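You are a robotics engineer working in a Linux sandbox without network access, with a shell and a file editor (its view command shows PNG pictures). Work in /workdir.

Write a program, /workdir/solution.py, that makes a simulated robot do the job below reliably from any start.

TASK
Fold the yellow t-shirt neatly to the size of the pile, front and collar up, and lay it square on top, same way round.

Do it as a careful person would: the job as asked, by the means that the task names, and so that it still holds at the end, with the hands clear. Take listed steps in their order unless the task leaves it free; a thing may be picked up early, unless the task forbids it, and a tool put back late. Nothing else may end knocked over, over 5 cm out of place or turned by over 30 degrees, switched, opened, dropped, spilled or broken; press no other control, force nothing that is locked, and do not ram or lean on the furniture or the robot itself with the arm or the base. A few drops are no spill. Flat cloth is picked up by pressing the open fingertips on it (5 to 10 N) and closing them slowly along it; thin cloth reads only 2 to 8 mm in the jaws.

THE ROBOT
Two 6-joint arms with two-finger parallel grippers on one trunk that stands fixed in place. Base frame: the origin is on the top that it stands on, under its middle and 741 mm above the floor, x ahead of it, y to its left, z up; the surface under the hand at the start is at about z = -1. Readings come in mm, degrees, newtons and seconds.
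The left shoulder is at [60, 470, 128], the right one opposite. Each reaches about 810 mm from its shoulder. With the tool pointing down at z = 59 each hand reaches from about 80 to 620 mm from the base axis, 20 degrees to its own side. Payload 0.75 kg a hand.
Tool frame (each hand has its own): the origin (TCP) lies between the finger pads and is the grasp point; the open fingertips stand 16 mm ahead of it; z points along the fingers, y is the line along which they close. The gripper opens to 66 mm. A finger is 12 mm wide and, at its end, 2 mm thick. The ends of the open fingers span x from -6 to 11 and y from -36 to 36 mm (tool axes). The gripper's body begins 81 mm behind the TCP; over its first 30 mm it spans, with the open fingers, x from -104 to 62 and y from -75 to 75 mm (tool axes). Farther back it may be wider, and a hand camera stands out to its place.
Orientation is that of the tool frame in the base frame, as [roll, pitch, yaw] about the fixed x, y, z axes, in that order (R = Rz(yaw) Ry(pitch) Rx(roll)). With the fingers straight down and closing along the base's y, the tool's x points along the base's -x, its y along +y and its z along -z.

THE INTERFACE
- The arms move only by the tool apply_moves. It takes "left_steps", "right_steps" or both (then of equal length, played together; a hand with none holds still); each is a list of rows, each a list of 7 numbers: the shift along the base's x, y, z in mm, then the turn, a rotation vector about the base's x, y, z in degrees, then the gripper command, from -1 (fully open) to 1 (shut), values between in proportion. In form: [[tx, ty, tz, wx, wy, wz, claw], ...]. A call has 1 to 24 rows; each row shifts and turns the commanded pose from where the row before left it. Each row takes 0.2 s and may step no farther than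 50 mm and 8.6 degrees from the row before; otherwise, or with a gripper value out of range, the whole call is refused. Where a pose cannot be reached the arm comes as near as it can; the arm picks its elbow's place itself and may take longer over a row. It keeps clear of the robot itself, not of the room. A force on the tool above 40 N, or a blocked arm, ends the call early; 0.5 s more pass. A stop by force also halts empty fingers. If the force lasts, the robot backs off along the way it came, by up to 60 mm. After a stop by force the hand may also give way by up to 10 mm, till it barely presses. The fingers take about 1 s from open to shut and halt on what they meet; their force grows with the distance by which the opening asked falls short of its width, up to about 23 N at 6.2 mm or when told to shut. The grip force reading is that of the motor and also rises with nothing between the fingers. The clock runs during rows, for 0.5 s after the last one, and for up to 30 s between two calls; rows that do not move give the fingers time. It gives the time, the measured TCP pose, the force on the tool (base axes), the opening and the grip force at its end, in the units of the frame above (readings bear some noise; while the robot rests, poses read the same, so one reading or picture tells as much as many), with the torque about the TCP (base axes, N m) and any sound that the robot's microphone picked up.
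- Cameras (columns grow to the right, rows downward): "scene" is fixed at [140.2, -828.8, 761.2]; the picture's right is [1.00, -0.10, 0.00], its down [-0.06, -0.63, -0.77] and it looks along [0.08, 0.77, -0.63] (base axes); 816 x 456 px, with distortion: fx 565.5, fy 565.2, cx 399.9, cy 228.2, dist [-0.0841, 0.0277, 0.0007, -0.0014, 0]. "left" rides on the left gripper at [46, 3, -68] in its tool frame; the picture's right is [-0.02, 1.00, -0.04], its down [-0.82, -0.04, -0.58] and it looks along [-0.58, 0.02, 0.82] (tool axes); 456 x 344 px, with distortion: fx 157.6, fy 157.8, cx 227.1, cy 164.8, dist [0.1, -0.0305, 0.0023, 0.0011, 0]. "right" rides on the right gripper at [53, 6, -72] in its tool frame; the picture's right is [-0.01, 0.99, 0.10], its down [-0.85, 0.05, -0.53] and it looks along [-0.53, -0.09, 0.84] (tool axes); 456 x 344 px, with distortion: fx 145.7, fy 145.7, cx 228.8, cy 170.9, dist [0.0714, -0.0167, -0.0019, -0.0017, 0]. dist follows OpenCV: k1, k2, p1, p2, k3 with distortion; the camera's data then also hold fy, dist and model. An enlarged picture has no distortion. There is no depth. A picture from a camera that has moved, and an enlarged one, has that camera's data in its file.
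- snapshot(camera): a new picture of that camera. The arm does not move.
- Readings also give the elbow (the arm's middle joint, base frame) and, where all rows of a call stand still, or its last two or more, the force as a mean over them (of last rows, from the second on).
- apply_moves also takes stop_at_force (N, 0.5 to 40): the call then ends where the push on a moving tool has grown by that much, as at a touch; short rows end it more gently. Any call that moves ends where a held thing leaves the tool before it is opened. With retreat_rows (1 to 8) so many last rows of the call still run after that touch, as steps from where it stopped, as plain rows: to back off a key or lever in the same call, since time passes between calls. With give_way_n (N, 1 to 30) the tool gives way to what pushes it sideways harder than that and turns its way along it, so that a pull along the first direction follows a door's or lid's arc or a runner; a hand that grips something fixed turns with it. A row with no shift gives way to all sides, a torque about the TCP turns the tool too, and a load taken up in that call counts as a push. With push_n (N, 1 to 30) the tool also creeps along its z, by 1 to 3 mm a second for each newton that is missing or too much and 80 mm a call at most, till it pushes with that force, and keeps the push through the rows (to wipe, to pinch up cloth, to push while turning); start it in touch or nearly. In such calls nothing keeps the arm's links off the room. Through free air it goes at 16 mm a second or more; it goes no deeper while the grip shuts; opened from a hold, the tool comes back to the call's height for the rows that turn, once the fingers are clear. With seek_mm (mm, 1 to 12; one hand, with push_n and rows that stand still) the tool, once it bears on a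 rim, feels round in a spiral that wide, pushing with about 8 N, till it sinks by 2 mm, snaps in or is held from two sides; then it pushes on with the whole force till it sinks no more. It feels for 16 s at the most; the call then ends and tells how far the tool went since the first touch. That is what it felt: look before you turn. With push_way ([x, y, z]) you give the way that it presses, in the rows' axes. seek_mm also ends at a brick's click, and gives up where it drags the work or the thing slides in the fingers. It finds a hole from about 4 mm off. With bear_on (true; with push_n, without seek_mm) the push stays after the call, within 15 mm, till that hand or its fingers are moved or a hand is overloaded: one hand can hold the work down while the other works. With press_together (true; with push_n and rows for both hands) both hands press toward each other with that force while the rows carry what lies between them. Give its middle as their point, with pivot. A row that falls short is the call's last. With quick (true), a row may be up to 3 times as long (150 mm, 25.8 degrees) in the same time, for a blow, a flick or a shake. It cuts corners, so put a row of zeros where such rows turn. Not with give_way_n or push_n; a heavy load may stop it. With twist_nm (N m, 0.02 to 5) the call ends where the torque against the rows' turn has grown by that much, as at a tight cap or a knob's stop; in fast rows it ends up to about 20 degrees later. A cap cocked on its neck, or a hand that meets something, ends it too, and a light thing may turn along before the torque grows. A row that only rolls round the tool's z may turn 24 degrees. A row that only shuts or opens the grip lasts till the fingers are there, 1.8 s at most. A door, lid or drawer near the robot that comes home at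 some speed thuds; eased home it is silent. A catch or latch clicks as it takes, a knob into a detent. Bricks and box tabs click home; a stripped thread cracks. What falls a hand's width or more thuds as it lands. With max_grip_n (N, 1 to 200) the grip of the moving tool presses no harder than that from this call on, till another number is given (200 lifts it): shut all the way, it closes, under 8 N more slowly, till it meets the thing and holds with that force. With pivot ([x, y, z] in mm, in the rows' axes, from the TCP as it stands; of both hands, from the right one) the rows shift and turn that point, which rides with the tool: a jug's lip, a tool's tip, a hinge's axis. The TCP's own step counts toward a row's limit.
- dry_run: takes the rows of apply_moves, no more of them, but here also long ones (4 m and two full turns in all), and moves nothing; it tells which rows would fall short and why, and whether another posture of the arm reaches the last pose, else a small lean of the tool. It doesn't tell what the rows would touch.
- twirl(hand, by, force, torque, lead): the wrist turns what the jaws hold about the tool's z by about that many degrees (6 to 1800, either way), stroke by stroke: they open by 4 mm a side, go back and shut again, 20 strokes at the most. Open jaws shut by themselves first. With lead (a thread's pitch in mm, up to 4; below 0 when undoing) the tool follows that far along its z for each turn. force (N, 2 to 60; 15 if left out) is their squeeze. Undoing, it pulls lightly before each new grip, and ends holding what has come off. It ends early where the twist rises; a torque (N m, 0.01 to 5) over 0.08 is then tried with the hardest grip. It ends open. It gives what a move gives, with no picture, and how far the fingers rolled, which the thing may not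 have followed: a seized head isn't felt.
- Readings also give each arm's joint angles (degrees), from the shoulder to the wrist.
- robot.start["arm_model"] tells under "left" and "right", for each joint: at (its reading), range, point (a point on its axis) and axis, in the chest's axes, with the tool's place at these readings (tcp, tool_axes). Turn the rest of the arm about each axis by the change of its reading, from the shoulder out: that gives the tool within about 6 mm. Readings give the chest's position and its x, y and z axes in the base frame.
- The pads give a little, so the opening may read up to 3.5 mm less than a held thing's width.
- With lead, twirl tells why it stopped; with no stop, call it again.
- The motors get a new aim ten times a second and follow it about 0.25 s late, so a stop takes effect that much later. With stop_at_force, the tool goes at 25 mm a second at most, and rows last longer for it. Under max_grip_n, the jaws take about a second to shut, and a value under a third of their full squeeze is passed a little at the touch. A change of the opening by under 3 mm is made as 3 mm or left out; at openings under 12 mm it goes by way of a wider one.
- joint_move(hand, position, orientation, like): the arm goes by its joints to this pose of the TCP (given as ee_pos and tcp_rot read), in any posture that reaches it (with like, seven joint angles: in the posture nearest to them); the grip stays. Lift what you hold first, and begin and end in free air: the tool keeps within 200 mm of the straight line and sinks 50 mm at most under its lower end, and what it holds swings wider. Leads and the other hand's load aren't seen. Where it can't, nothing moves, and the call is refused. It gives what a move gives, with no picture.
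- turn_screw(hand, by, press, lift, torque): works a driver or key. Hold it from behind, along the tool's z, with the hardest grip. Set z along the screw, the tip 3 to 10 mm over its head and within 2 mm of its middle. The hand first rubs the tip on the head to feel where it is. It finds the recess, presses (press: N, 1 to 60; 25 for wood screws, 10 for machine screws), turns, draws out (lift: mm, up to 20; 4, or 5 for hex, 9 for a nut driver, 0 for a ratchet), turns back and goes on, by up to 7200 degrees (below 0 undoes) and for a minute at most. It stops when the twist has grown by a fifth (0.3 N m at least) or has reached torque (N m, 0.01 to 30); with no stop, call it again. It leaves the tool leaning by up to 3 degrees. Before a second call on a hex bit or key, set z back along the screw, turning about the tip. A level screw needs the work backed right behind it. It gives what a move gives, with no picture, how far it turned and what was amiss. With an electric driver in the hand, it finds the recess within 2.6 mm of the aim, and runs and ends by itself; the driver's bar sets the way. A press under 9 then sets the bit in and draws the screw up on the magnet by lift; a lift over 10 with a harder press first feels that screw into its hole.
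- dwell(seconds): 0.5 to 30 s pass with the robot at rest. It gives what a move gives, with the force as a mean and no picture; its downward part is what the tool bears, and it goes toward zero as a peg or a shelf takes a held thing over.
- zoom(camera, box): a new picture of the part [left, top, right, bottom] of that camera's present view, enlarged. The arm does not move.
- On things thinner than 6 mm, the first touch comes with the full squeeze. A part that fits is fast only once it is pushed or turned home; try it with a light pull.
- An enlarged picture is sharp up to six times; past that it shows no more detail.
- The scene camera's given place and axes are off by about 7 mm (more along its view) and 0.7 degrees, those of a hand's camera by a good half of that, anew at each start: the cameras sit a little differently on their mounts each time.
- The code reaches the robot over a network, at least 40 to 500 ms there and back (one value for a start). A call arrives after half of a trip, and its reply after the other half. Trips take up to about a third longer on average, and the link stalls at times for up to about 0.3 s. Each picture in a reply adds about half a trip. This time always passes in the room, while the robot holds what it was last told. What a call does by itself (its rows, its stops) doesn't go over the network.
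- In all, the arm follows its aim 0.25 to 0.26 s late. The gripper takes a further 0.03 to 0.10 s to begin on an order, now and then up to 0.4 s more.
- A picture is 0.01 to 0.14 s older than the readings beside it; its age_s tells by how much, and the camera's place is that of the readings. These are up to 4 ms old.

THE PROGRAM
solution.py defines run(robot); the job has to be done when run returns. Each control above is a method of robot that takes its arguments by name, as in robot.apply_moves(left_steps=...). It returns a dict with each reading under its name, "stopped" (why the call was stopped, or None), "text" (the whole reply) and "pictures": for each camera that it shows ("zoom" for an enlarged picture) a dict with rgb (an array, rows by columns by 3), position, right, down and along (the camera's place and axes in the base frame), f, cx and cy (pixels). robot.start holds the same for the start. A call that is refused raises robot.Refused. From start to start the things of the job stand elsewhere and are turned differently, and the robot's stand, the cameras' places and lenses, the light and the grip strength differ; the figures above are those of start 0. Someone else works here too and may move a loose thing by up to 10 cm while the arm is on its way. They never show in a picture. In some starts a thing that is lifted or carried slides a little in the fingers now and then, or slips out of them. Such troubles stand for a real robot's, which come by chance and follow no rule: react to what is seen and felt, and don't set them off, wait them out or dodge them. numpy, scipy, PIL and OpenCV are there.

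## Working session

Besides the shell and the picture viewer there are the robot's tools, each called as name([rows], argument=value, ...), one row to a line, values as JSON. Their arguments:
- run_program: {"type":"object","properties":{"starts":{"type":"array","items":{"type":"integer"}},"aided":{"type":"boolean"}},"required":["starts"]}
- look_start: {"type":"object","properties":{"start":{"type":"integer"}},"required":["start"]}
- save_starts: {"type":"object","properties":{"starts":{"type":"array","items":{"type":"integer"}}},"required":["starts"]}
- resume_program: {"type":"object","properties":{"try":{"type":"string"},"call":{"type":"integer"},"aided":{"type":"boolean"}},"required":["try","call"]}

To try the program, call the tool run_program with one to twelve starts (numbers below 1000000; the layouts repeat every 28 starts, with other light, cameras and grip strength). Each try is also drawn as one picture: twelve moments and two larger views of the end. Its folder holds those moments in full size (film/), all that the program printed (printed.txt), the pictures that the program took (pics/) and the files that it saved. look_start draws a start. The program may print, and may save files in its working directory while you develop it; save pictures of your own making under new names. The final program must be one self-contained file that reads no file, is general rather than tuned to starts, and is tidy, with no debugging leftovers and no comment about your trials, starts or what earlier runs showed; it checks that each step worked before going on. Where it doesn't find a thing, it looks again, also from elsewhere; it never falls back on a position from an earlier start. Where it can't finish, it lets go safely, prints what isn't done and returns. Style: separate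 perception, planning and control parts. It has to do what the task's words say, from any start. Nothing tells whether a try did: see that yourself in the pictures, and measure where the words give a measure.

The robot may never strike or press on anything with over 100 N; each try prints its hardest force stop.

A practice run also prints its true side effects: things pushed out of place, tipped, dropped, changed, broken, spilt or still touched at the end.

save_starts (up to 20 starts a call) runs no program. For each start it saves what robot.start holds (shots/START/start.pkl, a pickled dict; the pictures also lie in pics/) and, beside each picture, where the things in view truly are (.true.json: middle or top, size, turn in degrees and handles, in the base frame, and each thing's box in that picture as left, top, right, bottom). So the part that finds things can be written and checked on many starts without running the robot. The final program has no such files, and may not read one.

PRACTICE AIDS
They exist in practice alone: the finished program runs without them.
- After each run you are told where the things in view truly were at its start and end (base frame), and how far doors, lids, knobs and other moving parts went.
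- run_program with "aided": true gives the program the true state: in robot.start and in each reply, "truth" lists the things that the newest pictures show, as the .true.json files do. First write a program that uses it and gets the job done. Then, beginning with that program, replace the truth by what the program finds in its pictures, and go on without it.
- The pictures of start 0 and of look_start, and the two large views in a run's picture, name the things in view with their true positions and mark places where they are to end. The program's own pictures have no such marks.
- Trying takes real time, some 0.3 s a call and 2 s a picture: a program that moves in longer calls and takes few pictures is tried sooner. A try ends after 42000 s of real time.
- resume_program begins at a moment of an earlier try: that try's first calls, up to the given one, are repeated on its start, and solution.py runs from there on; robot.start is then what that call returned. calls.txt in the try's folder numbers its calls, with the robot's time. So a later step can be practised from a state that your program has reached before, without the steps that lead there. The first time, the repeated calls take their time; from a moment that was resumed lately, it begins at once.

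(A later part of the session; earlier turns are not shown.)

run_program(starts=[1], aided=true)

```text
start 1: the program ran to its end; ended at 7 s after 9 calls; force stops 0; side effects: none; picture: runs/004_start1/film.png
truly, at the start (base frame, mm): yellow t-shirt middle [246.0, 58.0, 20.0], its own corners (two of the hem, then the upper outer ends) [[258.0, 44.0, -4.0], [254.0, 110.0, -4.0], [250.0, 152.0, 0.0], [272.0, -38.0, -5.0]], the middle of its top edge [297.0, 161.0, -4.0], 24% lying open; folded yellow t-shirt middle [247.0, -297.0, 46.0], turned -100.0 degrees; folded yellow t-shirt middle [257.0, -304.0, 25.0], turned -99.0 degrees; folded yellow t-shirt middle [251.0, -300.0, 4.0], turned -101.0 degrees; price sign middle [544.0, -377.0, 46.0], turned -97.0 degrees
truly, at the end (base frame, mm): yellow t-shirt middle [246.0, 58.0, 20.0], its own corners (two of the hem, then the upper outer ends) [[258.0, 44.0, -4.0], [254.0, 110.0, -4.0], [250.0, 152.0, 0.0], [272.0, -38.0, -5.0]], the middle of its top edge [297.0, 161.0, -4.0], 24% lying open; price sign middle [544.0, -377.0, 46.0], turned -97.0 degrees; folded yellow t-shirt middle [247.0, -297.0, 46.0], turned -100.0 degrees; folded yellow t-shirt middle [257.0, -304.0, 25.0], turned -99.0 degrees; folded yellow t-shirt middle [251.0, -300.0, 4.0], turned -101.0 degrees
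 array([ 0.9904, -0.0462,  0.1306]), 'along': array([ 0.1322,  0.0333, -0.9907]), 'f': 161.2, 'cx': 225.4, 'cy': 175.9, 'age_s': 0.113, 'rgb': (347, 456, 3)}
{'stopped': None, 'text': 'left hand would fall short: row 1 (row 1: joint 5 at its end (1 is at the shoulder); short by 496.0 mm and 0.0 degrees; no clear posture reaches the last pose from here)', 'left hand would fall short': 'row 1 (row 1: joint 5 at its end (1 is at the shoulder); short by 496.0 mm and 0.0 degrees; no clear posture reaches the last pose from here)', 'truth': [{'name': 'yellow t-shirt', 'centre': [246.0, 58.0, 20.0], 'corners': [[294.0, -68.0, 2.0], [325.0, 140.0, 2.0], [162.0, 139.0, 0.0], [154.0, 15.0, 26.0]], 'top_z': 67.0, 'own_corners': [[258.0, 44.0, -4.0], [254.0, 110.0, -4.0], [250.0, 152.0, 0.0], [272.0, -38.0, -5.0]], 'lies_open': 0.24, 'neck': [297.0, 161.0, -4.0]}, {'name': 'price sign', 'centre': [544.0, -377.0, 46.0], 'size': [150.0, 52.0, 103.0], 'yaw': -97.0, 'tilt': 0, 'foot_top_z': [-6.0, 97.0]}, {'name': 'folded yellow t-shirt', 'centre': [247.0, -297.0, 46.0], 'size': [189.0, 229.0, 21.0], 'yaw': -100.0, 'tilt': 0, 'foot_top_z': [36.0, 57.0]}, {'name': 'folded yellow t-shirt', 'centre': [257.0, -304.0, 25.0], 'size': [189.0, 229.0, 21.0], 'yaw': -99.0, 'tilt': 0, 'foot_top_z': [13.0, 37.0]}, {'name': 'folded yellow t-shirt', 'centre': [251.0, -300.0, 4.0], 'size': [189.0, 229.0, 21.0], 'yaw': -101.0, 'tilt': 0, 'foot_top_z': [-8.0, 17.0]}], 'pictures': {}}
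{'stopped': None, 'text': 'every row is in reach', 'every row is in reach': '', 'truth': [{'name': 'yellow t-shirt', 'centre': [246.0, 58.0, 20.0], 'corners': [[294.0, -68.0, 2.0], [325.0, 140.0, 2.0], [162.0, 139.0, 0.0], [154.0, 15.0, 26.0]], 'top_z': 67.0, 'own_corners': [[258.0, 44.0, -4.0], [254.0, 110.0, -4.0], [250.0, 152.0, 0.0], [272.0, -38.0, -5.0]], 'lies_open': 0.24, 'neck': [297.0, 161.0, -4.0]}, {'name': 'price sign', 'centre': [544.0, -377.0, 46.0], 'size': [150.0, 52.0, 103.0], 'yaw': -97.0, 'tilt': 0, 'foot_top_z': [-6.0, 97.0]}, {'name': 'folded yellow t-shirt', 'centre': [247.0, -297.0, 46.0], 'size': [189.0, 229.0, 21.0], 'yaw': -100.0, 'tilt': 0, 'foot_top_z': [36.0, 57.0]}, {'name': 'folded yellow t-shirt', 'centre': [257.0, -304.0, 25.0], 'size': [189.0, 229.0, 21.0], 'yaw': -99.0, 'tilt': 0, 'foot_top_z': [13.0, 37.0]}, {'name': 'folded yellow t-shirt', 'centre': [251.0, -300.0, 4.0], 'size': [189.0, 229.0, 21.0], 'yaw': -101.0, 'tilt': 0, 'foot_top_z': [-8.0, 17.0]}], 'pictures': {}}
```

```bash
cd /workdir/runs/004_start1 && ls -R . && cat calls.txt | cut -c1-200 && cut -c1-420 printed.txt | head -70
```

```text
.:
calls.txt
film
film.png
pics
printed.txt
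solution.py

./film:
00_0s.png
01_0s.png
02_0s.png
03_5s.png
04_5s.png
05_5s.png
06_5s.png
07_5s.png
08_5s.png
09_7s.png
10_7s.png
11_7s.png

./pics:
000_left.json
000_left.png
000_right.json
000_right.png
000_scene.json
000_scene.png
003_left.json
003_left.png
004_zoom.json
004_zoom.png
005_zoom.json
005_zoom.png
008_zoom.json
008_zoom.png
1 2.8 s apply_moves
2 4.6 s apply_moves
3 4.8 s snapshot
4 4.9 s zoom
5 5.1 s zoom
6 6.6 s apply_moves
7 6.7 s zoom
8 6.9 s dry_run
9 7.0 s dry_run
dict_keys(['stopped', 'text', 't', 'left_ee_pos', 'left_tcp_rot', 'left_force', 'left_torque', 'left_opening', 'left_grip_force', 'left_joint angles', 'left_elbow', 'right_ee_pos', 'right_tcp_rot', 'right_force', 'right_torque', 'right_opening', 'right_grip_force', 'right_joint angles', 'right_elbow', 'chest position', 'chest axes', 'truth', 'pictures', 'arm_model'])
[{'name': 'yellow t-shirt', 'centre': [246.0, 58.0, 20.0], 'corners': [[294.0, -68.0, 2.0], [325.0, 140.0, 2.0], [162.0, 139.0, 0.0], [154.0, 15.0, 26.0]], 'top_z': 67.0, 'own_corners': [[258.0, 44.0, -4.0], [254.0, 110.0, -4.0], [250.0, 152.0, 0.0], [272.0, -38.0, -5.0]], 'lies_open': 0.24, 'neck': [297.0, 161.0, -4.0]}, {'name': 'folded yellow t-shirt', 'centre': [247.0, -297.0, 46.0], 'size': [189.0, 229.0, 21.0],
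real 1.8921620845794678 [] t: 2.8
left_ee_pos: [345.5, 235.0, 222.1]
left_tcp_rot: [179.1, -1.0, 179.8]
left_force: [-2.2, -0.3, -1.4]
left_torque: [0.01, -0.04, 0.0]
left_opening: 65.9
left_grip_force: 0.1
left_joint angles: [39.5, 2.9, 0.0, 87.6, 0.0, 90.9, 39.2]
left_elbow: [117.9, 422.9, 425.1]
right_ee_pos: [379.8, -468.4, 301.9]
right_tcp_rot: [178.8, -0.8, 179.7]
right_force: [-1.5, 0.7, -2.3]
right_torque: [-0.01, -0.07, -0.06]
right_opening: 65.9
right_grip_force: 0.0
right_joint angles: [-0.4, -5.4, 0.0, 82.1, 1.2, 104.2, 0.1]
right_elbow: [91.1, -470.1, 432.0]
right joints allow a turn about the tool's z of: [170.0, -170.0]
chest position: [-0.1, 0.1, 127.8]
chest axes: [[1.0, 0.0, 0.0], [0.0, 1.0, 0.0], [0.0, 0.0, 1.0]]
real 1.0568556785583496 [] t: 4.6
left_ee_pos: [264.5, 60.3, 146.4]
left_tcp_rot: [179.2, -29.4, -179.6]
left_force: [-4.0, 5.9, -1.9]
left_torque: [0.0, -0.06, -0.04]
left_opening: 65.9
left_grip_force: 0.1
left_joint angles: [53.7, 32.7, 0.0, 62.7, 23.6, 102.5, 55.3]
left_elbow: [186.0, 298.9, 348.0]
right_ee_pos: [379.8, -468.2, 302.0]
right_tcp_rot: [178.7, -0.8, 179.9]
right_force: [-1.4, 1.0, -1.8]
right_torque: [0.01, -0.07, -0.09]
right_opening: 65.9
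right_grip_force: 0.1
right_joint angles: [-0.4, -5.4, 0.0, 82.1, 1.3, 104.2, 0.0]
right_elbow: [91.1, -470.1, 432.0]
left joints allow a turn about the tool's z of: [230.0, -120.0]
chest position: [-0.1, 0.1, 127.8]
chest axes: [[1.0, 0.0, 0.0], [0.0, 1.0, 0.0], [0.0, 0.0, 1.0]]
dict_keys(['stopped', 'text', 't', 'left_ee_pos', 'left_tcp_rot', 'left_force', 'left_torque', 'left_opening', 'left_grip_force', 'left_joint angles', 'left_elbow', 'right_ee_pos', 'right_tcp_rot', 'right_force', 'right_torque', 'right_opening', 'right_grip_force', 'right_joint angles', 'right_elbow', "left joints allow a turn about the tool's z of", 'chest position', 'chest axes', 'truth', 'pictures'])
0.5099697113037109 taken dict_keys(['stopped', 'text', 'taken', 'truth', 'pictures'])
0.7069644927978516 2.47 times; it has an f, cx and cy of its own {'position': array([-144.9,  376.1,  754.6]), 'right': array([-0.7034, -0.7108,  0.    ]), 'down': array([-0.5234,  0.5179, -0.6766]), 'along': array([ 0.4809, -0.4759, -0.7363]), 'f': 1456.3, 'cx': 517.1, 'cy': -7.4, 'age_s': 0.091, 'rgb': (453, 816, 3)}
0.42293548583984375 1.80 times; it has an f, cx and cy of its own {'position': array([252.5,  57.6, 237.9]), 'right': array([0.0405, 0.9984, 0.0396]), 'down': array([ 0.9898, -0.0455,  0.1356]), 'along': array([ 0.1372,  0.0337, -0.99  ]), 'f': 274.7, 'cx': 225.1, 'cy': 197.0, 'age_s': 0.104, 'rgb': (347, 456, 3)}
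real 1.0746138095855713 [] t: 6.6
left_ee_pos: [302.7, 112.2, 265.7]
left_tcp_rot: [179.4, -30.0, -179.6]
left_force: [-4.3, 4.1, -3.4]
left_torque: [-0.04, -0.04, -0.01]
left_opening: 65.9
left_grip_force: 0.1
left_joint angles: [46.4, 31.9, 0.0, 41.1, 26.2, 126.0, 58.6]
left_elbow: [204.1, 319.1, 351.1]
left hand out of reach, approached as far as the arm can: row 4 (row 4: joint 5 at its end (1 is at the shoulder); short by 19.0 mm and 0.0 degrees)
right_ee_pos: [379.8, -468.1, 302.0]
right_tcp_rot: [178.7, -0.8, 179.9]
right_force: [-1.7, 0.7, -2.4]
right_torque: [-0.05, -0.05, -0.05]
right_opening: 65.9
right_grip_force: 0.1
right_joint angles: [-0.4, -5.4, 0.0, 82.1, 1.3, 104.2, 0.0]
right_elbow: [91.1, -470.1, 432.0]
left joints allow a turn about the tool's z of: [230.0, -110.0]
chest position: [-0.1, 0.1, 127.8]
chest axes: [[1.0, 0.0, 0.0], [0.0, 1.0, 0.0], [0.0, 0.0, 1.0]]
0.3968465328216553 1.05 times; it has an f, cx and cy of its own {'position': array([291.6, 110.7, 356.8]), 'right': array([0.0414, 0.9983, 0.0391]), 'down': array([ 0.9904, -0.0462,  0.1306]), 'along': array([ 0.1322,  0.0333, -0.9907]), 'f': 161.2, 'cx': 225.4, 'cy': 175.9, 'age_s': 0.113, 'rgb': (347, 456, 3)}
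{'stopped': None, 'text': 'left hand would fall short: row 1 (row 1: joint 5 at its end (1 is at the shoulder); short by 496.0 mm and 0.0 degrees; no clear posture reaches the last pose from here)', 'left hand would fall short': 'row 1 (row 1: joint 5 at its end (1 is at the shoulder); short by 496.0 mm and 0.0 degrees; no clear posture reaches the last pose from here)', 'truth': [{'name': 'yellow t-shirt', 'centre':
{'stopped': None, 'text': 'every row is in reach', 'every row is in reach': '', 'truth': [{'name': 'yellow t-shirt', 'centre': [246.0, 58.0, 20.0], 'corners': [[294.0, -68.0, 2.0], [325.0, 140.0, 2.0], [162.0, 139.0, 0.0], [154.0, 15.0, 26.0]], 'top_z': 67.0, 'own_corners': [[258.0, 44.0, -4.0], [254.0, 110.0, -4.0], [250.0, 152.0, 0.0], [272.0, -38.0, -5.0]], 'lies_open': 0.24, 'neck': [297.0, 161.0, -4.0]}, {'name'
```

View /workdir/runs/004_start1/film.png

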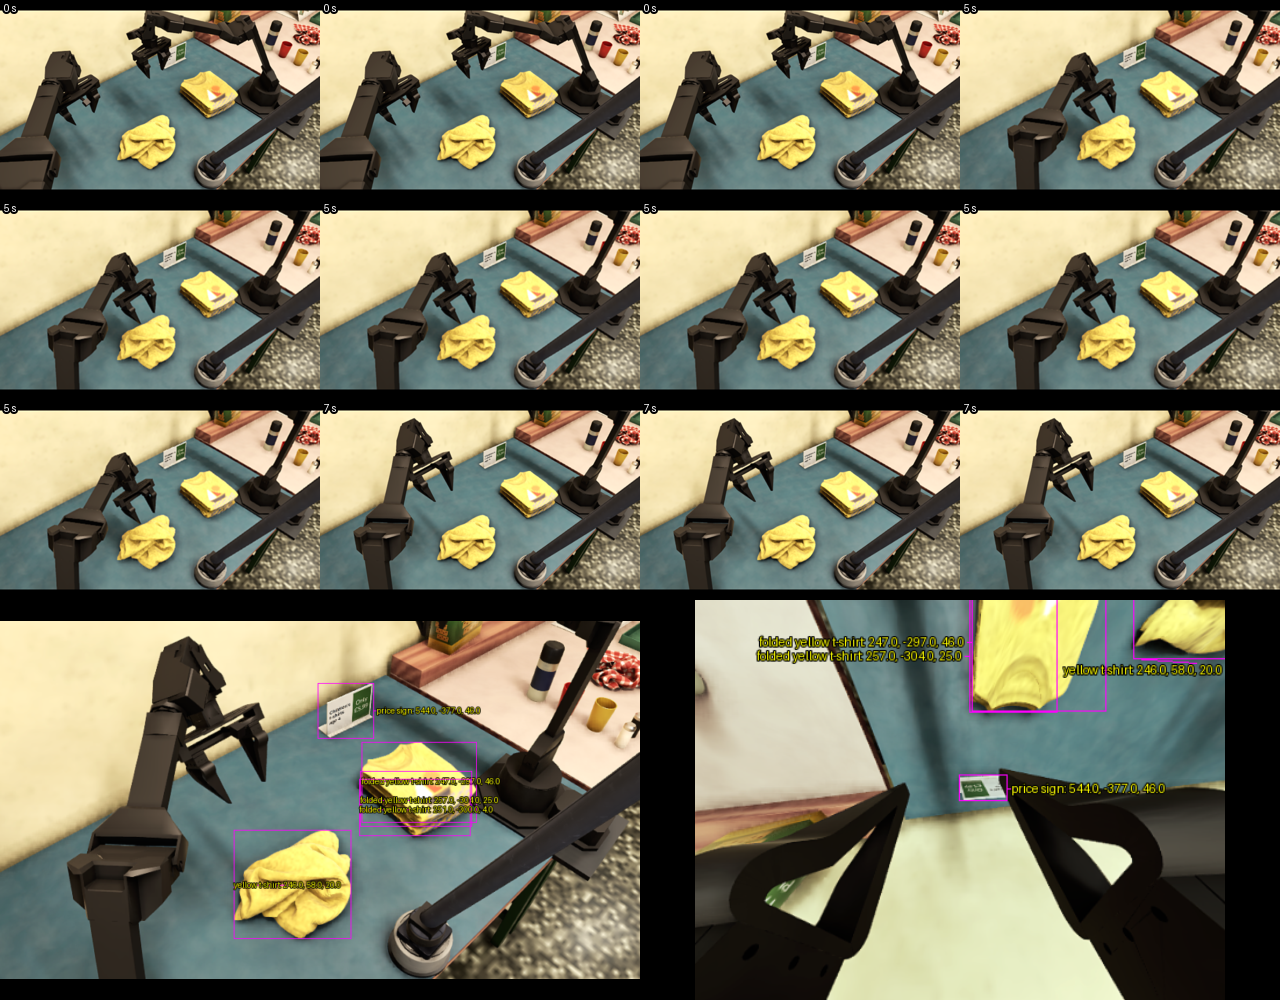

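```bash
cd /workdir && cat > dev/mont.py <<'EOF'
import sys,cv2,numpy as np,os
def mont(files,out,cols=3,w=600,label=True):
    ims=[]
    for f in files:
        im=cv2.imread(f) if isinstance(f,str) else f
        s=w/im.shape[1]; im=cv2.resize(im,(w,int(im.shape[0]*s)),interpolation=cv2.INTER_AREA if s<1 else cv2.INTER_CUBIC)
        if label and isinstance(f,str): cv2.putText(im,os.path.basename(f)[:-4],(4,16),0,0.55,(0,0,255),2)
        ims.append(im)
    rows=[]
    for i in range(0,len(ims),cols):
        r=ims[i:i+cols]; h=max(a.shape[0] for a in r)
        r=[np.pad(a,((0,h-a.shape[0]),(0,0),(0,0))) for a in r]+[np.zeros((h,w,3),np.uint8)]*(cols-len(r))
        rows.append(np.hstack(r))
    cv2.imwrite(out,np.vstack(rows))
if __name__=='__main__':
    mont(sys.argv[3:],'/workdir/pics/m.png',int(sys.argv[1]),int(sys.argv[2]))
EOF
python3 dev/mont.py 2 640 runs/004_start1/pics/00[3458]*.png
```

```text
(no output)
```

View /workdir/pics/m.png

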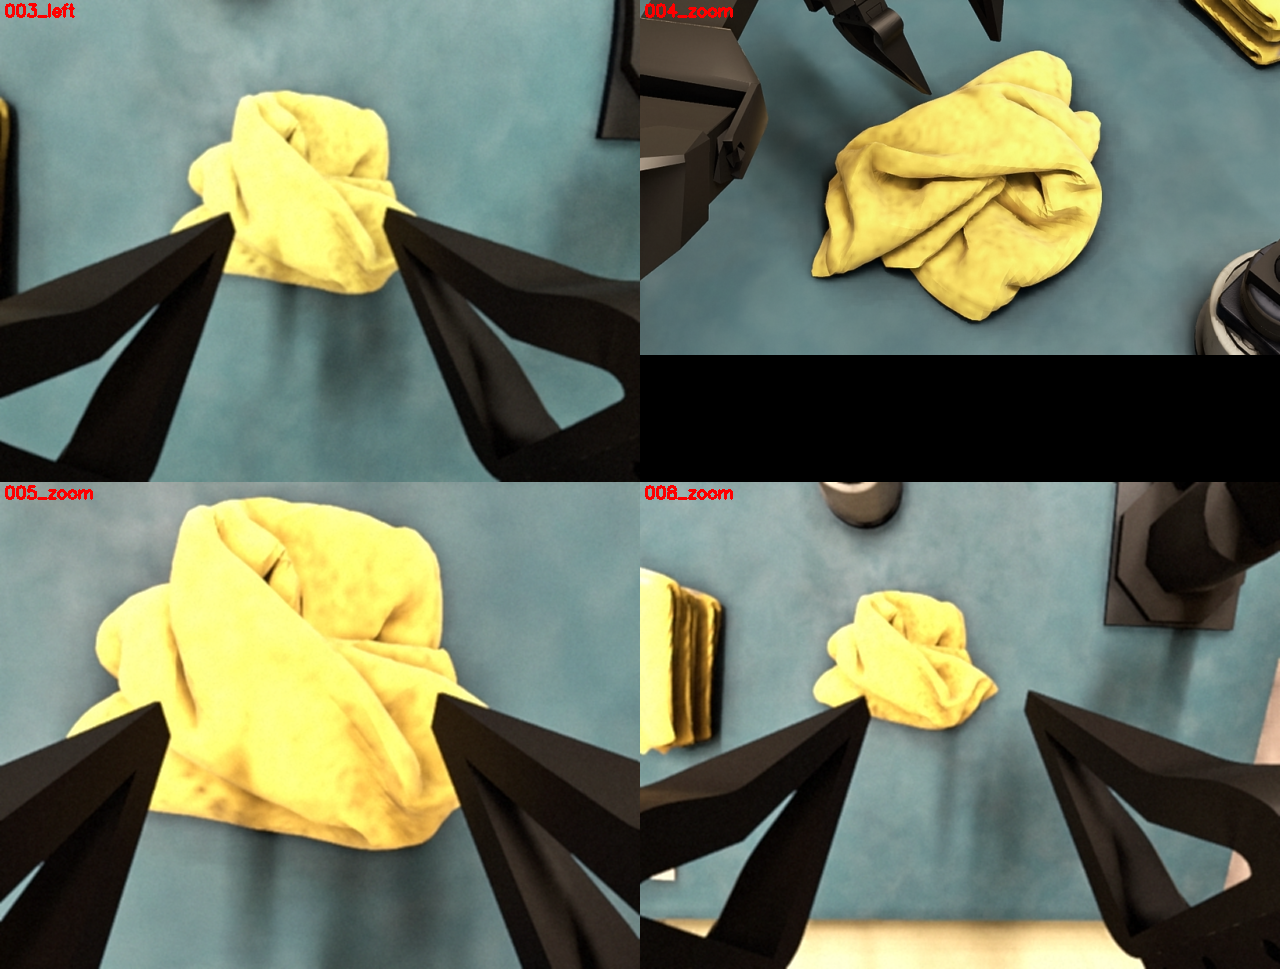

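```bash
cd /workdir && cat > dev/lib0.py <<'EOF'
import numpy as np, pickle, time, cv2, os
from scipy.spatial.transform import Rotation as Rot
np.set_printoptions(precision=1, suppress=True, linewidth=200)
HANDS=('left','right')
SH={'left':np.array([60,470,128.]),'right':np.array([60,-470,128.])}
def unit(v):
    v=np.asarray(v,float); return v/np.linalg.norm(v)
def frame(z,y):
    z=unit(z); y=np.asarray(y,float); y=unit(y-z*(y@z)); return Rot.from_matrix(np.c_[np.cross(y,z),y,z])
def natural(h,p,tilt=0,roll=0):
    d=np.asarray(p[:2],float)-SH[h][:2]; a=np.degrees(np.arctan2(d[1],d[0]))
    return Rot.from_euler('z',a,degrees=True)*Rot.from_euler('y',180-tilt,degrees=True)*Rot.from_euler('z',roll,degrees=True)
class Bot:
    def __init__(s,robot):
        s.robot=robot; s.r=robot.start
        if 'left_ee_pos' not in s.r: s.r=robot.dwell(seconds=0.5)
        s.cmd={}; s.claw={h:(-1 if s.r[h+'_opening']>30 else 1) for h in HANDS}
        for h in HANDS: s.sync(h)
    def sync(s,h): s.cmd[h]=[s.pos(h),Rot.from_euler('xyz',s.r[h+'_tcp_rot'],degrees=True)]
    def pos(s,h): return np.array(s.r[h+'_ee_pos'],float)
    def shirt(s):
        t=[t for t in s.r.get('truth',[]) if t['name']=='yellow t-shirt']; return t[0] if t else None
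    def show(s,hs,tag=''):
        for h in hs: print(tag,'t',s.r['t'],h,'cmd',s.cmd[h][0],'err',s.pos(h)-s.cmd[h][0],'F',s.r[h+'_force'],'op',s.r[h+'_opening'],s.r[h+'_grip_force'],s.r['stopped'],[l for l in s.r['text'].split('\n') if ':' in l and not any(l.startswith(k) for k in('t:','left_','right_','chest','left joints','right joints'))])
    def go(s,step=40,n=1,**kw):
        tg={h:kw.pop(h) for h in HANDS if h in kw}; D={}
        for h,t in tg.items():
            p=s.cmd[h][0] if t[0] is None else np.array(t[0],float); R=s.cmd[h][1] if len(t)<2 or t[1] is None else t[1]; c=s.claw[h] if len(t)<3 else t[2]
            d=p-s.cmd[h][0]; w=(R*s.cmd[h][1].inv()).as_rotvec(degrees=True)
            n=int(max(n,np.ceil(np.linalg.norm(d)/step),np.ceil(np.linalg.norm(w)/(25 if kw.get('quick') else 8.4)))); D[h]=(d,w,s.claw[h],c); s.cmd[h]=[p,R]; s.claw[h]=c
        rows={h:[list(d/n)+list(w/n)+[c0+(c-c0)*(i+1)/n] for i in range(n)] for h,(d,w,c0,c) in D.items()}
        t=time.time()
        for i in range(0,n,24):
            s.r=s.robot.apply_moves(**{h+'_steps':rows[h][i:i+24] for h in rows},**kw)
            if s.r['stopped']: break
        s.show(tg,'[%.1f]'%(time.time()-t))
        if s.r['stopped']:
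            for h in tg: s.sync(h)
        return s.r
    def snap(s,c):
        r=s.robot.snapshot(camera=c)
        if 'truth' in r: s.r['truth']=r['truth']
        return r['pictures'][c]
    def zoom(s,c,box):
        r=s.robot.zoom(camera=c,box=[int(b) for b in box]); return r['pictures']['zoom']
EOF
cat > dev/e1.py <<'EOF'
def run(robot):
    print(os.getcwd())
    b=Bot(robot); sh=b.shirt()
    b.go(right=([380,-470,300],natural('right',[380,-470])))
    for i in range(3): b.go(left=(None,))
    p=np.array(sh['neck'])+[-5,-10,0]
    R=frame([0,0,-1],[1,-0.4,0])
    b.go(left=([p[0],p[1],100],R,-0.5))
    b.go(left=([p[0],p[1],40],))
    for z in (30,20,15,10,5,0):
        b.go(left=([p[0],p[1],z],))
    b.snap('left'); b.zoom('scene',[270,240,480,420])
    b.go(left=(None,None,1),n=8)
    b.go(left=(None,None,1),n=2)
    b.snap('left'); b.zoom('scene',[270,240,480,420])
    b.go(left=([p[0],p[1],150],),step=25)
    b.snap('scene')
    b.go(left=([330,100,560],natural('left',[330,100],80)),step=30)
    b.snap('scene'); print(b.shirt())
    b.go(right=([330,-200,300],natural('right',[330,-200],40)))
    b.snap('scene'); b.snap('right'); b.snap('left'); print(b.shirt())
EOF
cat dev/lib0.py dev/e1.py > solution.py
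```

```text
(no output)
```

run_program(starts=[1], aided=true)

```text
start 1: the program ran to its end; ended at 34 s after 26 calls; force stops 0; side effects: kids tee is still touched; picture: runs/005_start1/film.png
truly, at the start (base frame, mm): yellow t-shirt middle [246.0, 58.0, 20.0], its own corners (two of the hem, then the upper outer ends) [[258.0, 44.0, -4.0], [254.0, 110.0, -4.0], [250.0, 152.0, 0.0], [272.0, -38.0, -5.0]], the middle of its top edge [297.0, 161.0, -4.0], 24% lying open; folded yellow t-shirt middle [247.0, -297.0, 46.0], turned -100.0 degrees; folded yellow t-shirt middle [257.0, -304.0, 25.0], turned -99.0 degrees; folded yellow t-shirt middle [251.0, -300.0, 4.0], turned -101.0 degrees; price sign middle [544.0, -377.0, 46.0], turned -97.0 degrees
truly, at the end (base frame, mm): yellow t-shirt middle [349.0, 74.0, 355.0], its own corners (two of the hem, then the upper outer ends) [[342.0, 11.0, 160.0], [354.0, 80.0, 153.0], [304.0, 109.0, 332.0], [398.0, 128.0, 345.0]], the middle of its top edge [343.0, 86.0, 543.0], 12% lying open; folded yellow t-shirt middle [247.0, -297.0, 46.0], turned -100.0 degrees; folded yellow t-shirt middle [257.0, -304.0, 25.0], turned -99.0 degrees; folded yellow t-shirt middle [251.0, -300.0, 4.0], turned -101.0 degrees; price sign middle [544.0, -377.0, 46.0], turned -97.0 degrees
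/workdir/runs/005_start1
[1.7] t 2.8 right cmd [ 380. -470.  300.] err [-0.2  1.6  1.9] F [-1.5, 0.7, -2.3] op 65.9 0.0 None []
[0.4] t 3.6 left cmd [345.8 234.7 222.1] err [-0.3  0.3  0. ] F [-0.7, 0.2, -1.7] op 65.9 0.1 None []
[0.5] t 4.4 left cmd [345.8 234.7 222.1] err [-0.3  0.3  0. ] F [-1.6, 0.1, -1.4] op 65.9 0.1 None []
[0.5] t 5.3 left cmd [345.8 234.7 222.1] err [-0.3  0.3  0. ] F [-1.0, 1.2, -0.3] op 65.9 0.0 None []
[2.0] t 8.7 left cmd [292. 151. 100.] err [1.8 0.8 4.2] F [-0.5, -1.3, 1.1] op 51.0 0.0 None []
[1.6] t 9.7 left cmd [292. 151.  40.] err [1.  1.8 6.8] F [0.7, -1.2, 2.1] op 51.0 0.1 None []
[3.4] t 10.5 left cmd [292. 151.  30.] err [0.6 2.5 6.1] F [0.1, 0.1, 0.5] op 51.0 0.1 None []
[7.7] t 11.9 left cmd [292. 151.  20.] err [-0.3  0.3  4.9] F [1.1, -0.7, 2.3] op 48.0 0.0 None []
[4.8] t 12.7 left cmd [292. 151.  15.] err [-0.3  0.3  5.7] F [0.7, -1.4, 1.7] op 48.0 0.1 None []
[6.9] t 13.5 left cmd [292. 151.  10.] err [ 0.2 -0.3  5.2] F [0.2, -0.8, 2.8] op 48.0 0.0 None []
[7.4] t 14.3 left cmd [292. 151.   5.] err [ 0.3 -0.7  8.6] F [-0.9, 0.7, 10.6] op 48.2 0.5 None []
[7.4] t 15.2 left cmd [292. 151.   0.] err [ 0.8 -1.7 12.9] F [-1.8, 2.7, 15.4] op 48.3 0.8 None []
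[71.4] t 23.6 left cmd [292. 151.   0.] err [-0.5 -3.4 13. ] F [-2.3, 0.7, 14.9] op 5.3 6.9 None []
[11.9] t 24.6 left cmd [292. 151.   0.] err [-0.5 -3.4 13. ] F [-1.2, 0.9, 14.2] op 5.3 6.7 None []
[15.0] t 26.8 left cmd [292. 151. 150.] err [-2.   1.2 -7.7] F [0.3, -0.5, -2.9] op 4.8 4.9 None []
[24.1] t 30.6 left cmd [330. 100. 560.] err [ 4.8 -2.3 -4.9] F [-0.7, 1.5, -3.1] op 4.5 4.5 None []
{'name': 'yellow t-shirt', 'centre': [357.0, 73.0, 355.0], 'corners': [[387.0, 3.0, 238.0], [450.0, 94.0, 348.0], [330.0, 133.0, 409.0], [261.0, 34.0, 185.0]], 'top_z': 563.0, 'own_corners': [[368.0, 11.0, 160.0], [369.0, 80.0, 154.0], [309.0, 106.0, 331.0], [399.0, 133.0, 346.0]], 'lies_open': 0.12, 'neck': [343.0, 86.0, 542.0]}
[10.9] t 33.0 right cmd [ 330. -200.  300.] err [ 0.3 -1.3  6.4] F [0.7, 1.0, 2.5] op 65.9 0.2 None []
{'name': 'yellow t-shirt', 'centre': [348.0, 74.0, 355.0], 'corners': [[363.0, 0.0, 237.0], [443.0, 95.0, 344.0], [323.0, 132.0, 387.0], [235.0, 62.0, 189.0]], 'top_z': 564.0, 'own_corners': [[340.0, 11.0, 160.0], [351.0, 81.0, 153.0], [303.0, 109.0, 333.0], [397.0, 129.0, 345.0]], 'lies_open': 0.12, 'neck': [343.0, 86.0, 543.0]}
```

```bash
cd /workdir && ls runs/005_start1/pics/*.png && python3 dev/mont.py 3 600 $(ls runs/005_start1/pics/*.png | tail -n +4)
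```

```text
runs/005_start1/pics/000_left.png
runs/005_start1/pics/000_right.png
runs/005_start1/pics/000_scene.png
runs/005_start1/pics/015_left.png
runs/005_start1/pics/016_zoom.png
runs/005_start1/pics/020_left.png
runs/005_start1/pics/021_zoom.png
runs/005_start1/pics/023_scene.png
runs/005_start1/pics/025_scene.png
runs/005_start1/pics/027_scene.png
runs/005_start1/pics/028_right.png
runs/005_start1/pics/029_left.png
```

View /workdir/pics/m.png

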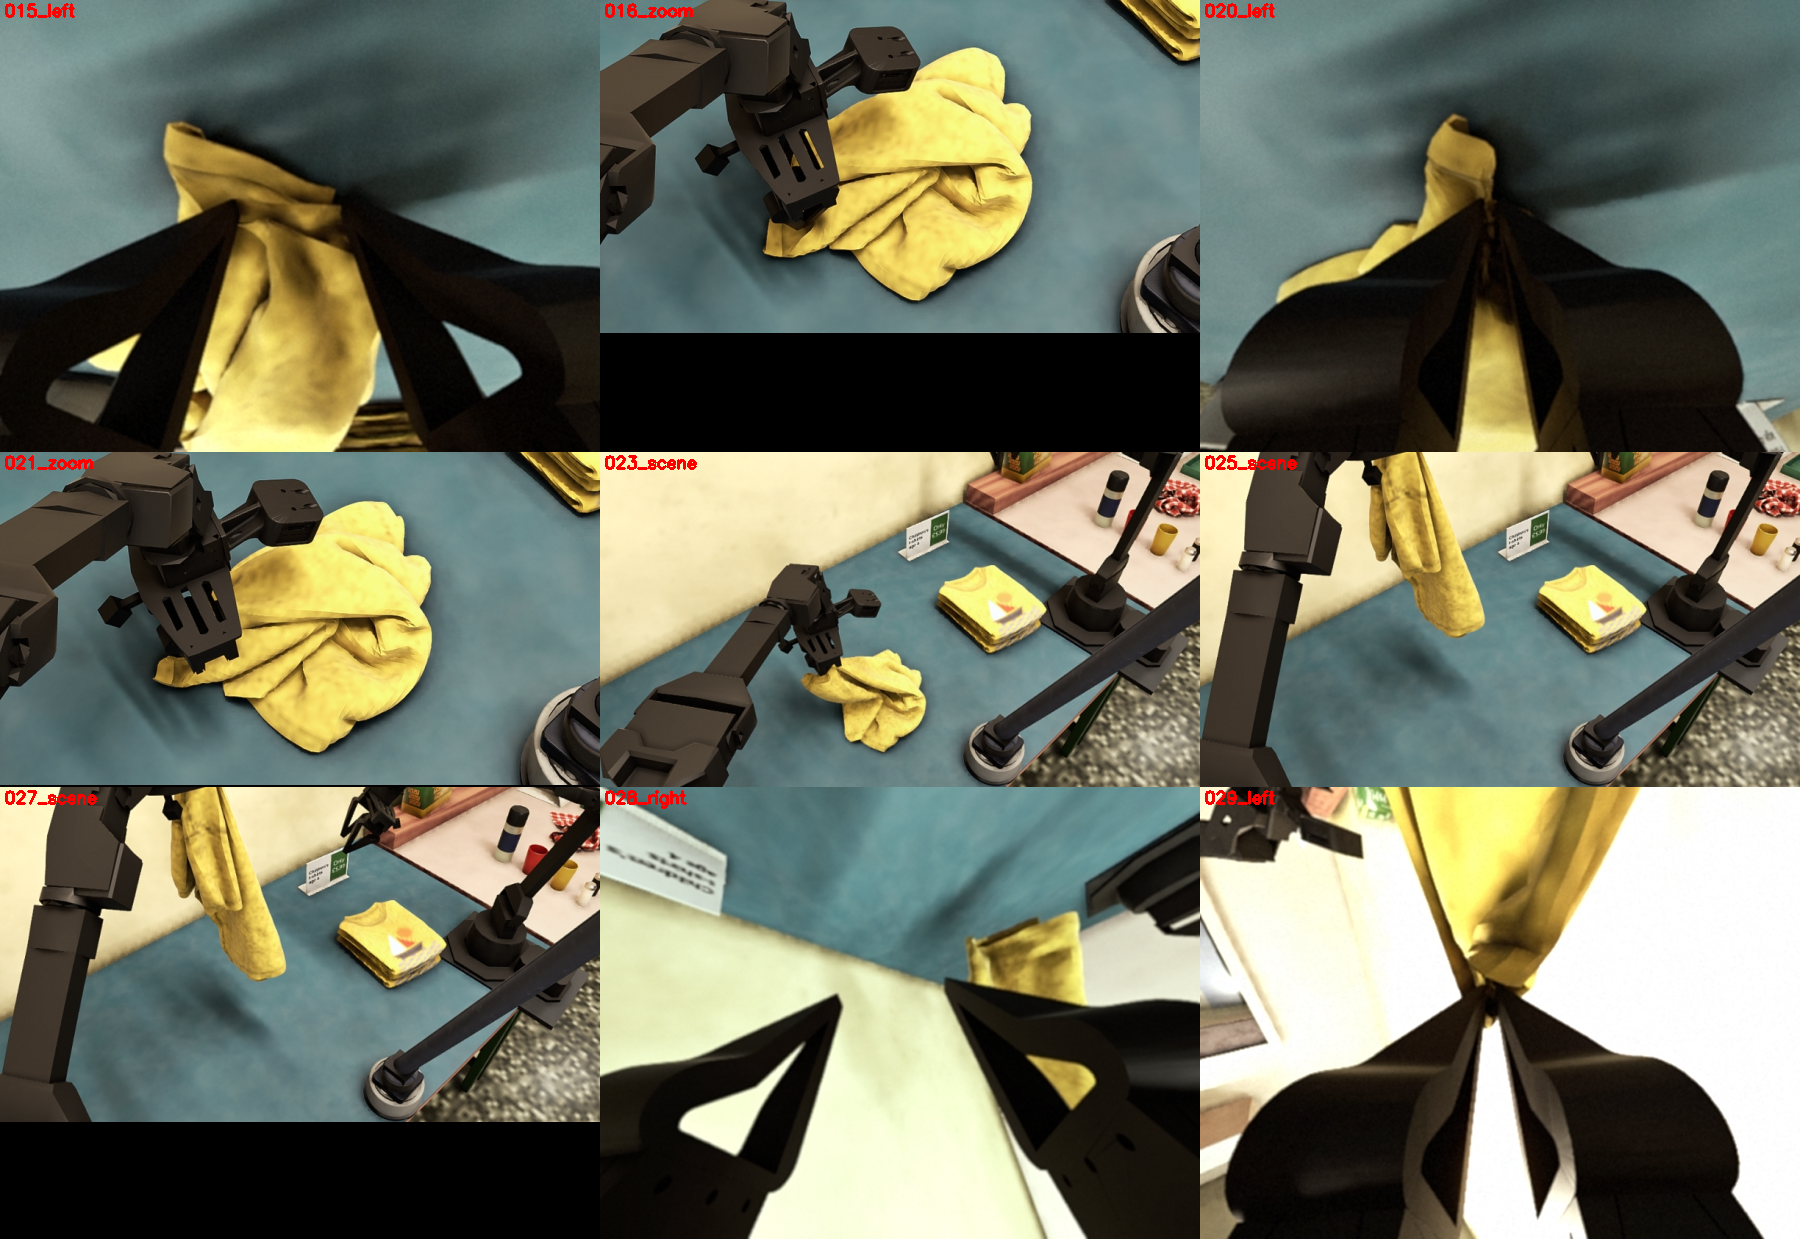

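```bash
cd /workdir && cat >> dev/lib0.py <<'EOF'
def ik(h,p,R):
    M=R.as_matrix(); w=np.asarray(p,float)-200*M[:,2]-SH[h]
    r=np.hypot(w[0],w[1]); d=np.linalg.norm(w); psi=np.arctan2(w[1],w[0])
    if d>605.8: return None
    a=np.arctan2(r,w[2])-np.arccos((305.9**2+d*d-300**2)/(2*305.9*d))
    bb=np.arctan2(r-305.9*np.sin(a),w[2]-305.9*np.cos(a))
    F=Rot.from_euler('ZY',[psi,bb]); e=(F.inv()*R).as_euler('ZYZ',degrees=True)
    j2=np.degrees(a)-11.23
    return np.array([np.degrees(psi),j2,np.degrees(bb)-j2,*e,d])
def feas(h,p,R):
    q=ik(h,p,R)
    return q is not None and q[6]<592 and q[1]<67 and 12<q[4]<122 and abs(q[5])<168
def auto(h,p,roll=0,t0=0):
    for t in np.arange(t0,130,2.):
        R=natural(h,p,t,roll)
        if feas(h,p,R): return R
    print('UNREACHABLE',h,p); return natural(h,p,70,roll)
def path(b,step=40,**kw):
    """kw[h] = list of (p,R,claw) of equal length"""
    tg={h:kw.pop(h) for h in HANDS if h in kw}; rows={h:[] for h in tg}
    for k in range(len(next(iter(tg.values())))):
        n=1; D={}
        for h in tg:
            t=tg[h][k]
            p=b.cmd[h][0] if t[0] is None else np.array(t[0],float); R=b.cmd[h][1] if len(t)<2 or t[1] is None else t[1]; c=b.claw[h] if len(t)<3 else t[2]
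            d=p-b.cmd[h][0]; w=(R*b.cmd[h][1].inv()).as_rotvec(degrees=True)
            n=int(max(n,np.ceil(np.linalg.norm(d)/step),np.ceil(np.linalg.norm(w)/(25 if kw.get('quick') else 8.4)))); D[h]=(d,w,c); b.cmd[h]=[p,R]; b.claw[h]=c
        for h,(d,w,c) in D.items(): rows[h]+=[[float(x) for x in list(d/n)+list(w/n)+[c]]]*n
    t=time.time(); n=len(next(iter(rows.values())))
    for i in range(0,n,24):
        b.r=b.robot.apply_moves(**{h+'_steps':rows[h][i:i+24] for h in rows},**kw)
        if b.r['stopped']: break
    b.show(tg,'[%.1f]'%(time.time()-t))
    if b.r['stopped']:
        for h in tg: b.sync(h)
def look(b):
    pl=[330,330,380]; pr=[330,-230,380]
    path(b,step=49,left=[(pl,auto('left',pl,0,45),-1)],right=[(pr,auto('right',pr,0,50),-1)])
    for c in ('scene','left','right'): b.snap(c)
    print(b.shirt())
def pinch(b,pts,rolls={},op=-0.3,zt=0):
    Rs={h:auto(h,[p[0],p[1],zt+15],rolls.get(h,0)) for h,p in pts.items()}
    tip={h:np.array([p[0],p[1],zt])-16*Rs[h].as_matrix()[:,2] for h,p in pts.items()}
    path(b,step=49,**{h:[(tip[h]+[0,0,90],Rs[h],op),(tip[h]+[0,0,12],)] for h in pts})
    path(b,push_n=6,**{h:[(None,)]*5+[(None,None,1)] for h in pts})
    for h in pts: b.cmd[h][0]=b.pos(h)-[0,0,6]
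EOF
cat > dev/e2.py <<'EOF'
def run(robot):
    print(time.time())
    b=Bot(robot); sh=b.shirt(); zt=sh['neck'][2]-2
    look(b)
    c=np.array(sh['centre'][:2]); n=np.array(sh['neck'][:2])
    s=min((np.array(k[:2]) for k in sh['corners']),key=lambda k:np.linalg.norm(k-sh['own_corners'][3][:2]))
    n=n+unit(c-n)*5; s=s+unit(c-s)*18
    pinch(b,{'left':n,'right':s},zt=zt)
    b.snap('left'); b.snap('right')
    W=lambda h,ps:[(p,auto(h,p)) for p in ps]
    path(b,step=45,left=W('left',[[*n,200],[170,200,440]]),right=W('right',[[*s,200],[170,-10,440]]))
    b.snap('scene'); b.snap('left'); b.snap('right');print(b.shirt())
    path(b,step=35,left=W('left',[[260,200,270],[380,200,130],[530,200,40]]),right=W('right',[[260,-10,270],[380,-10,130],[530,-10,40]]))
    b.snap('scene')
    path(b,step=45,**{h:[(None,None,-0.5),(b.cmd[h][0]+[0,0,80],)] for h in HANDS})
    look(b)
    print(time.time())
EOF
cat dev/lib0.py dev/e2.py > solution.py; (sleep 60; top -b -n1 | head -15) > /tmp/top.txt 2>&1 &
```

```text
(no output)
```

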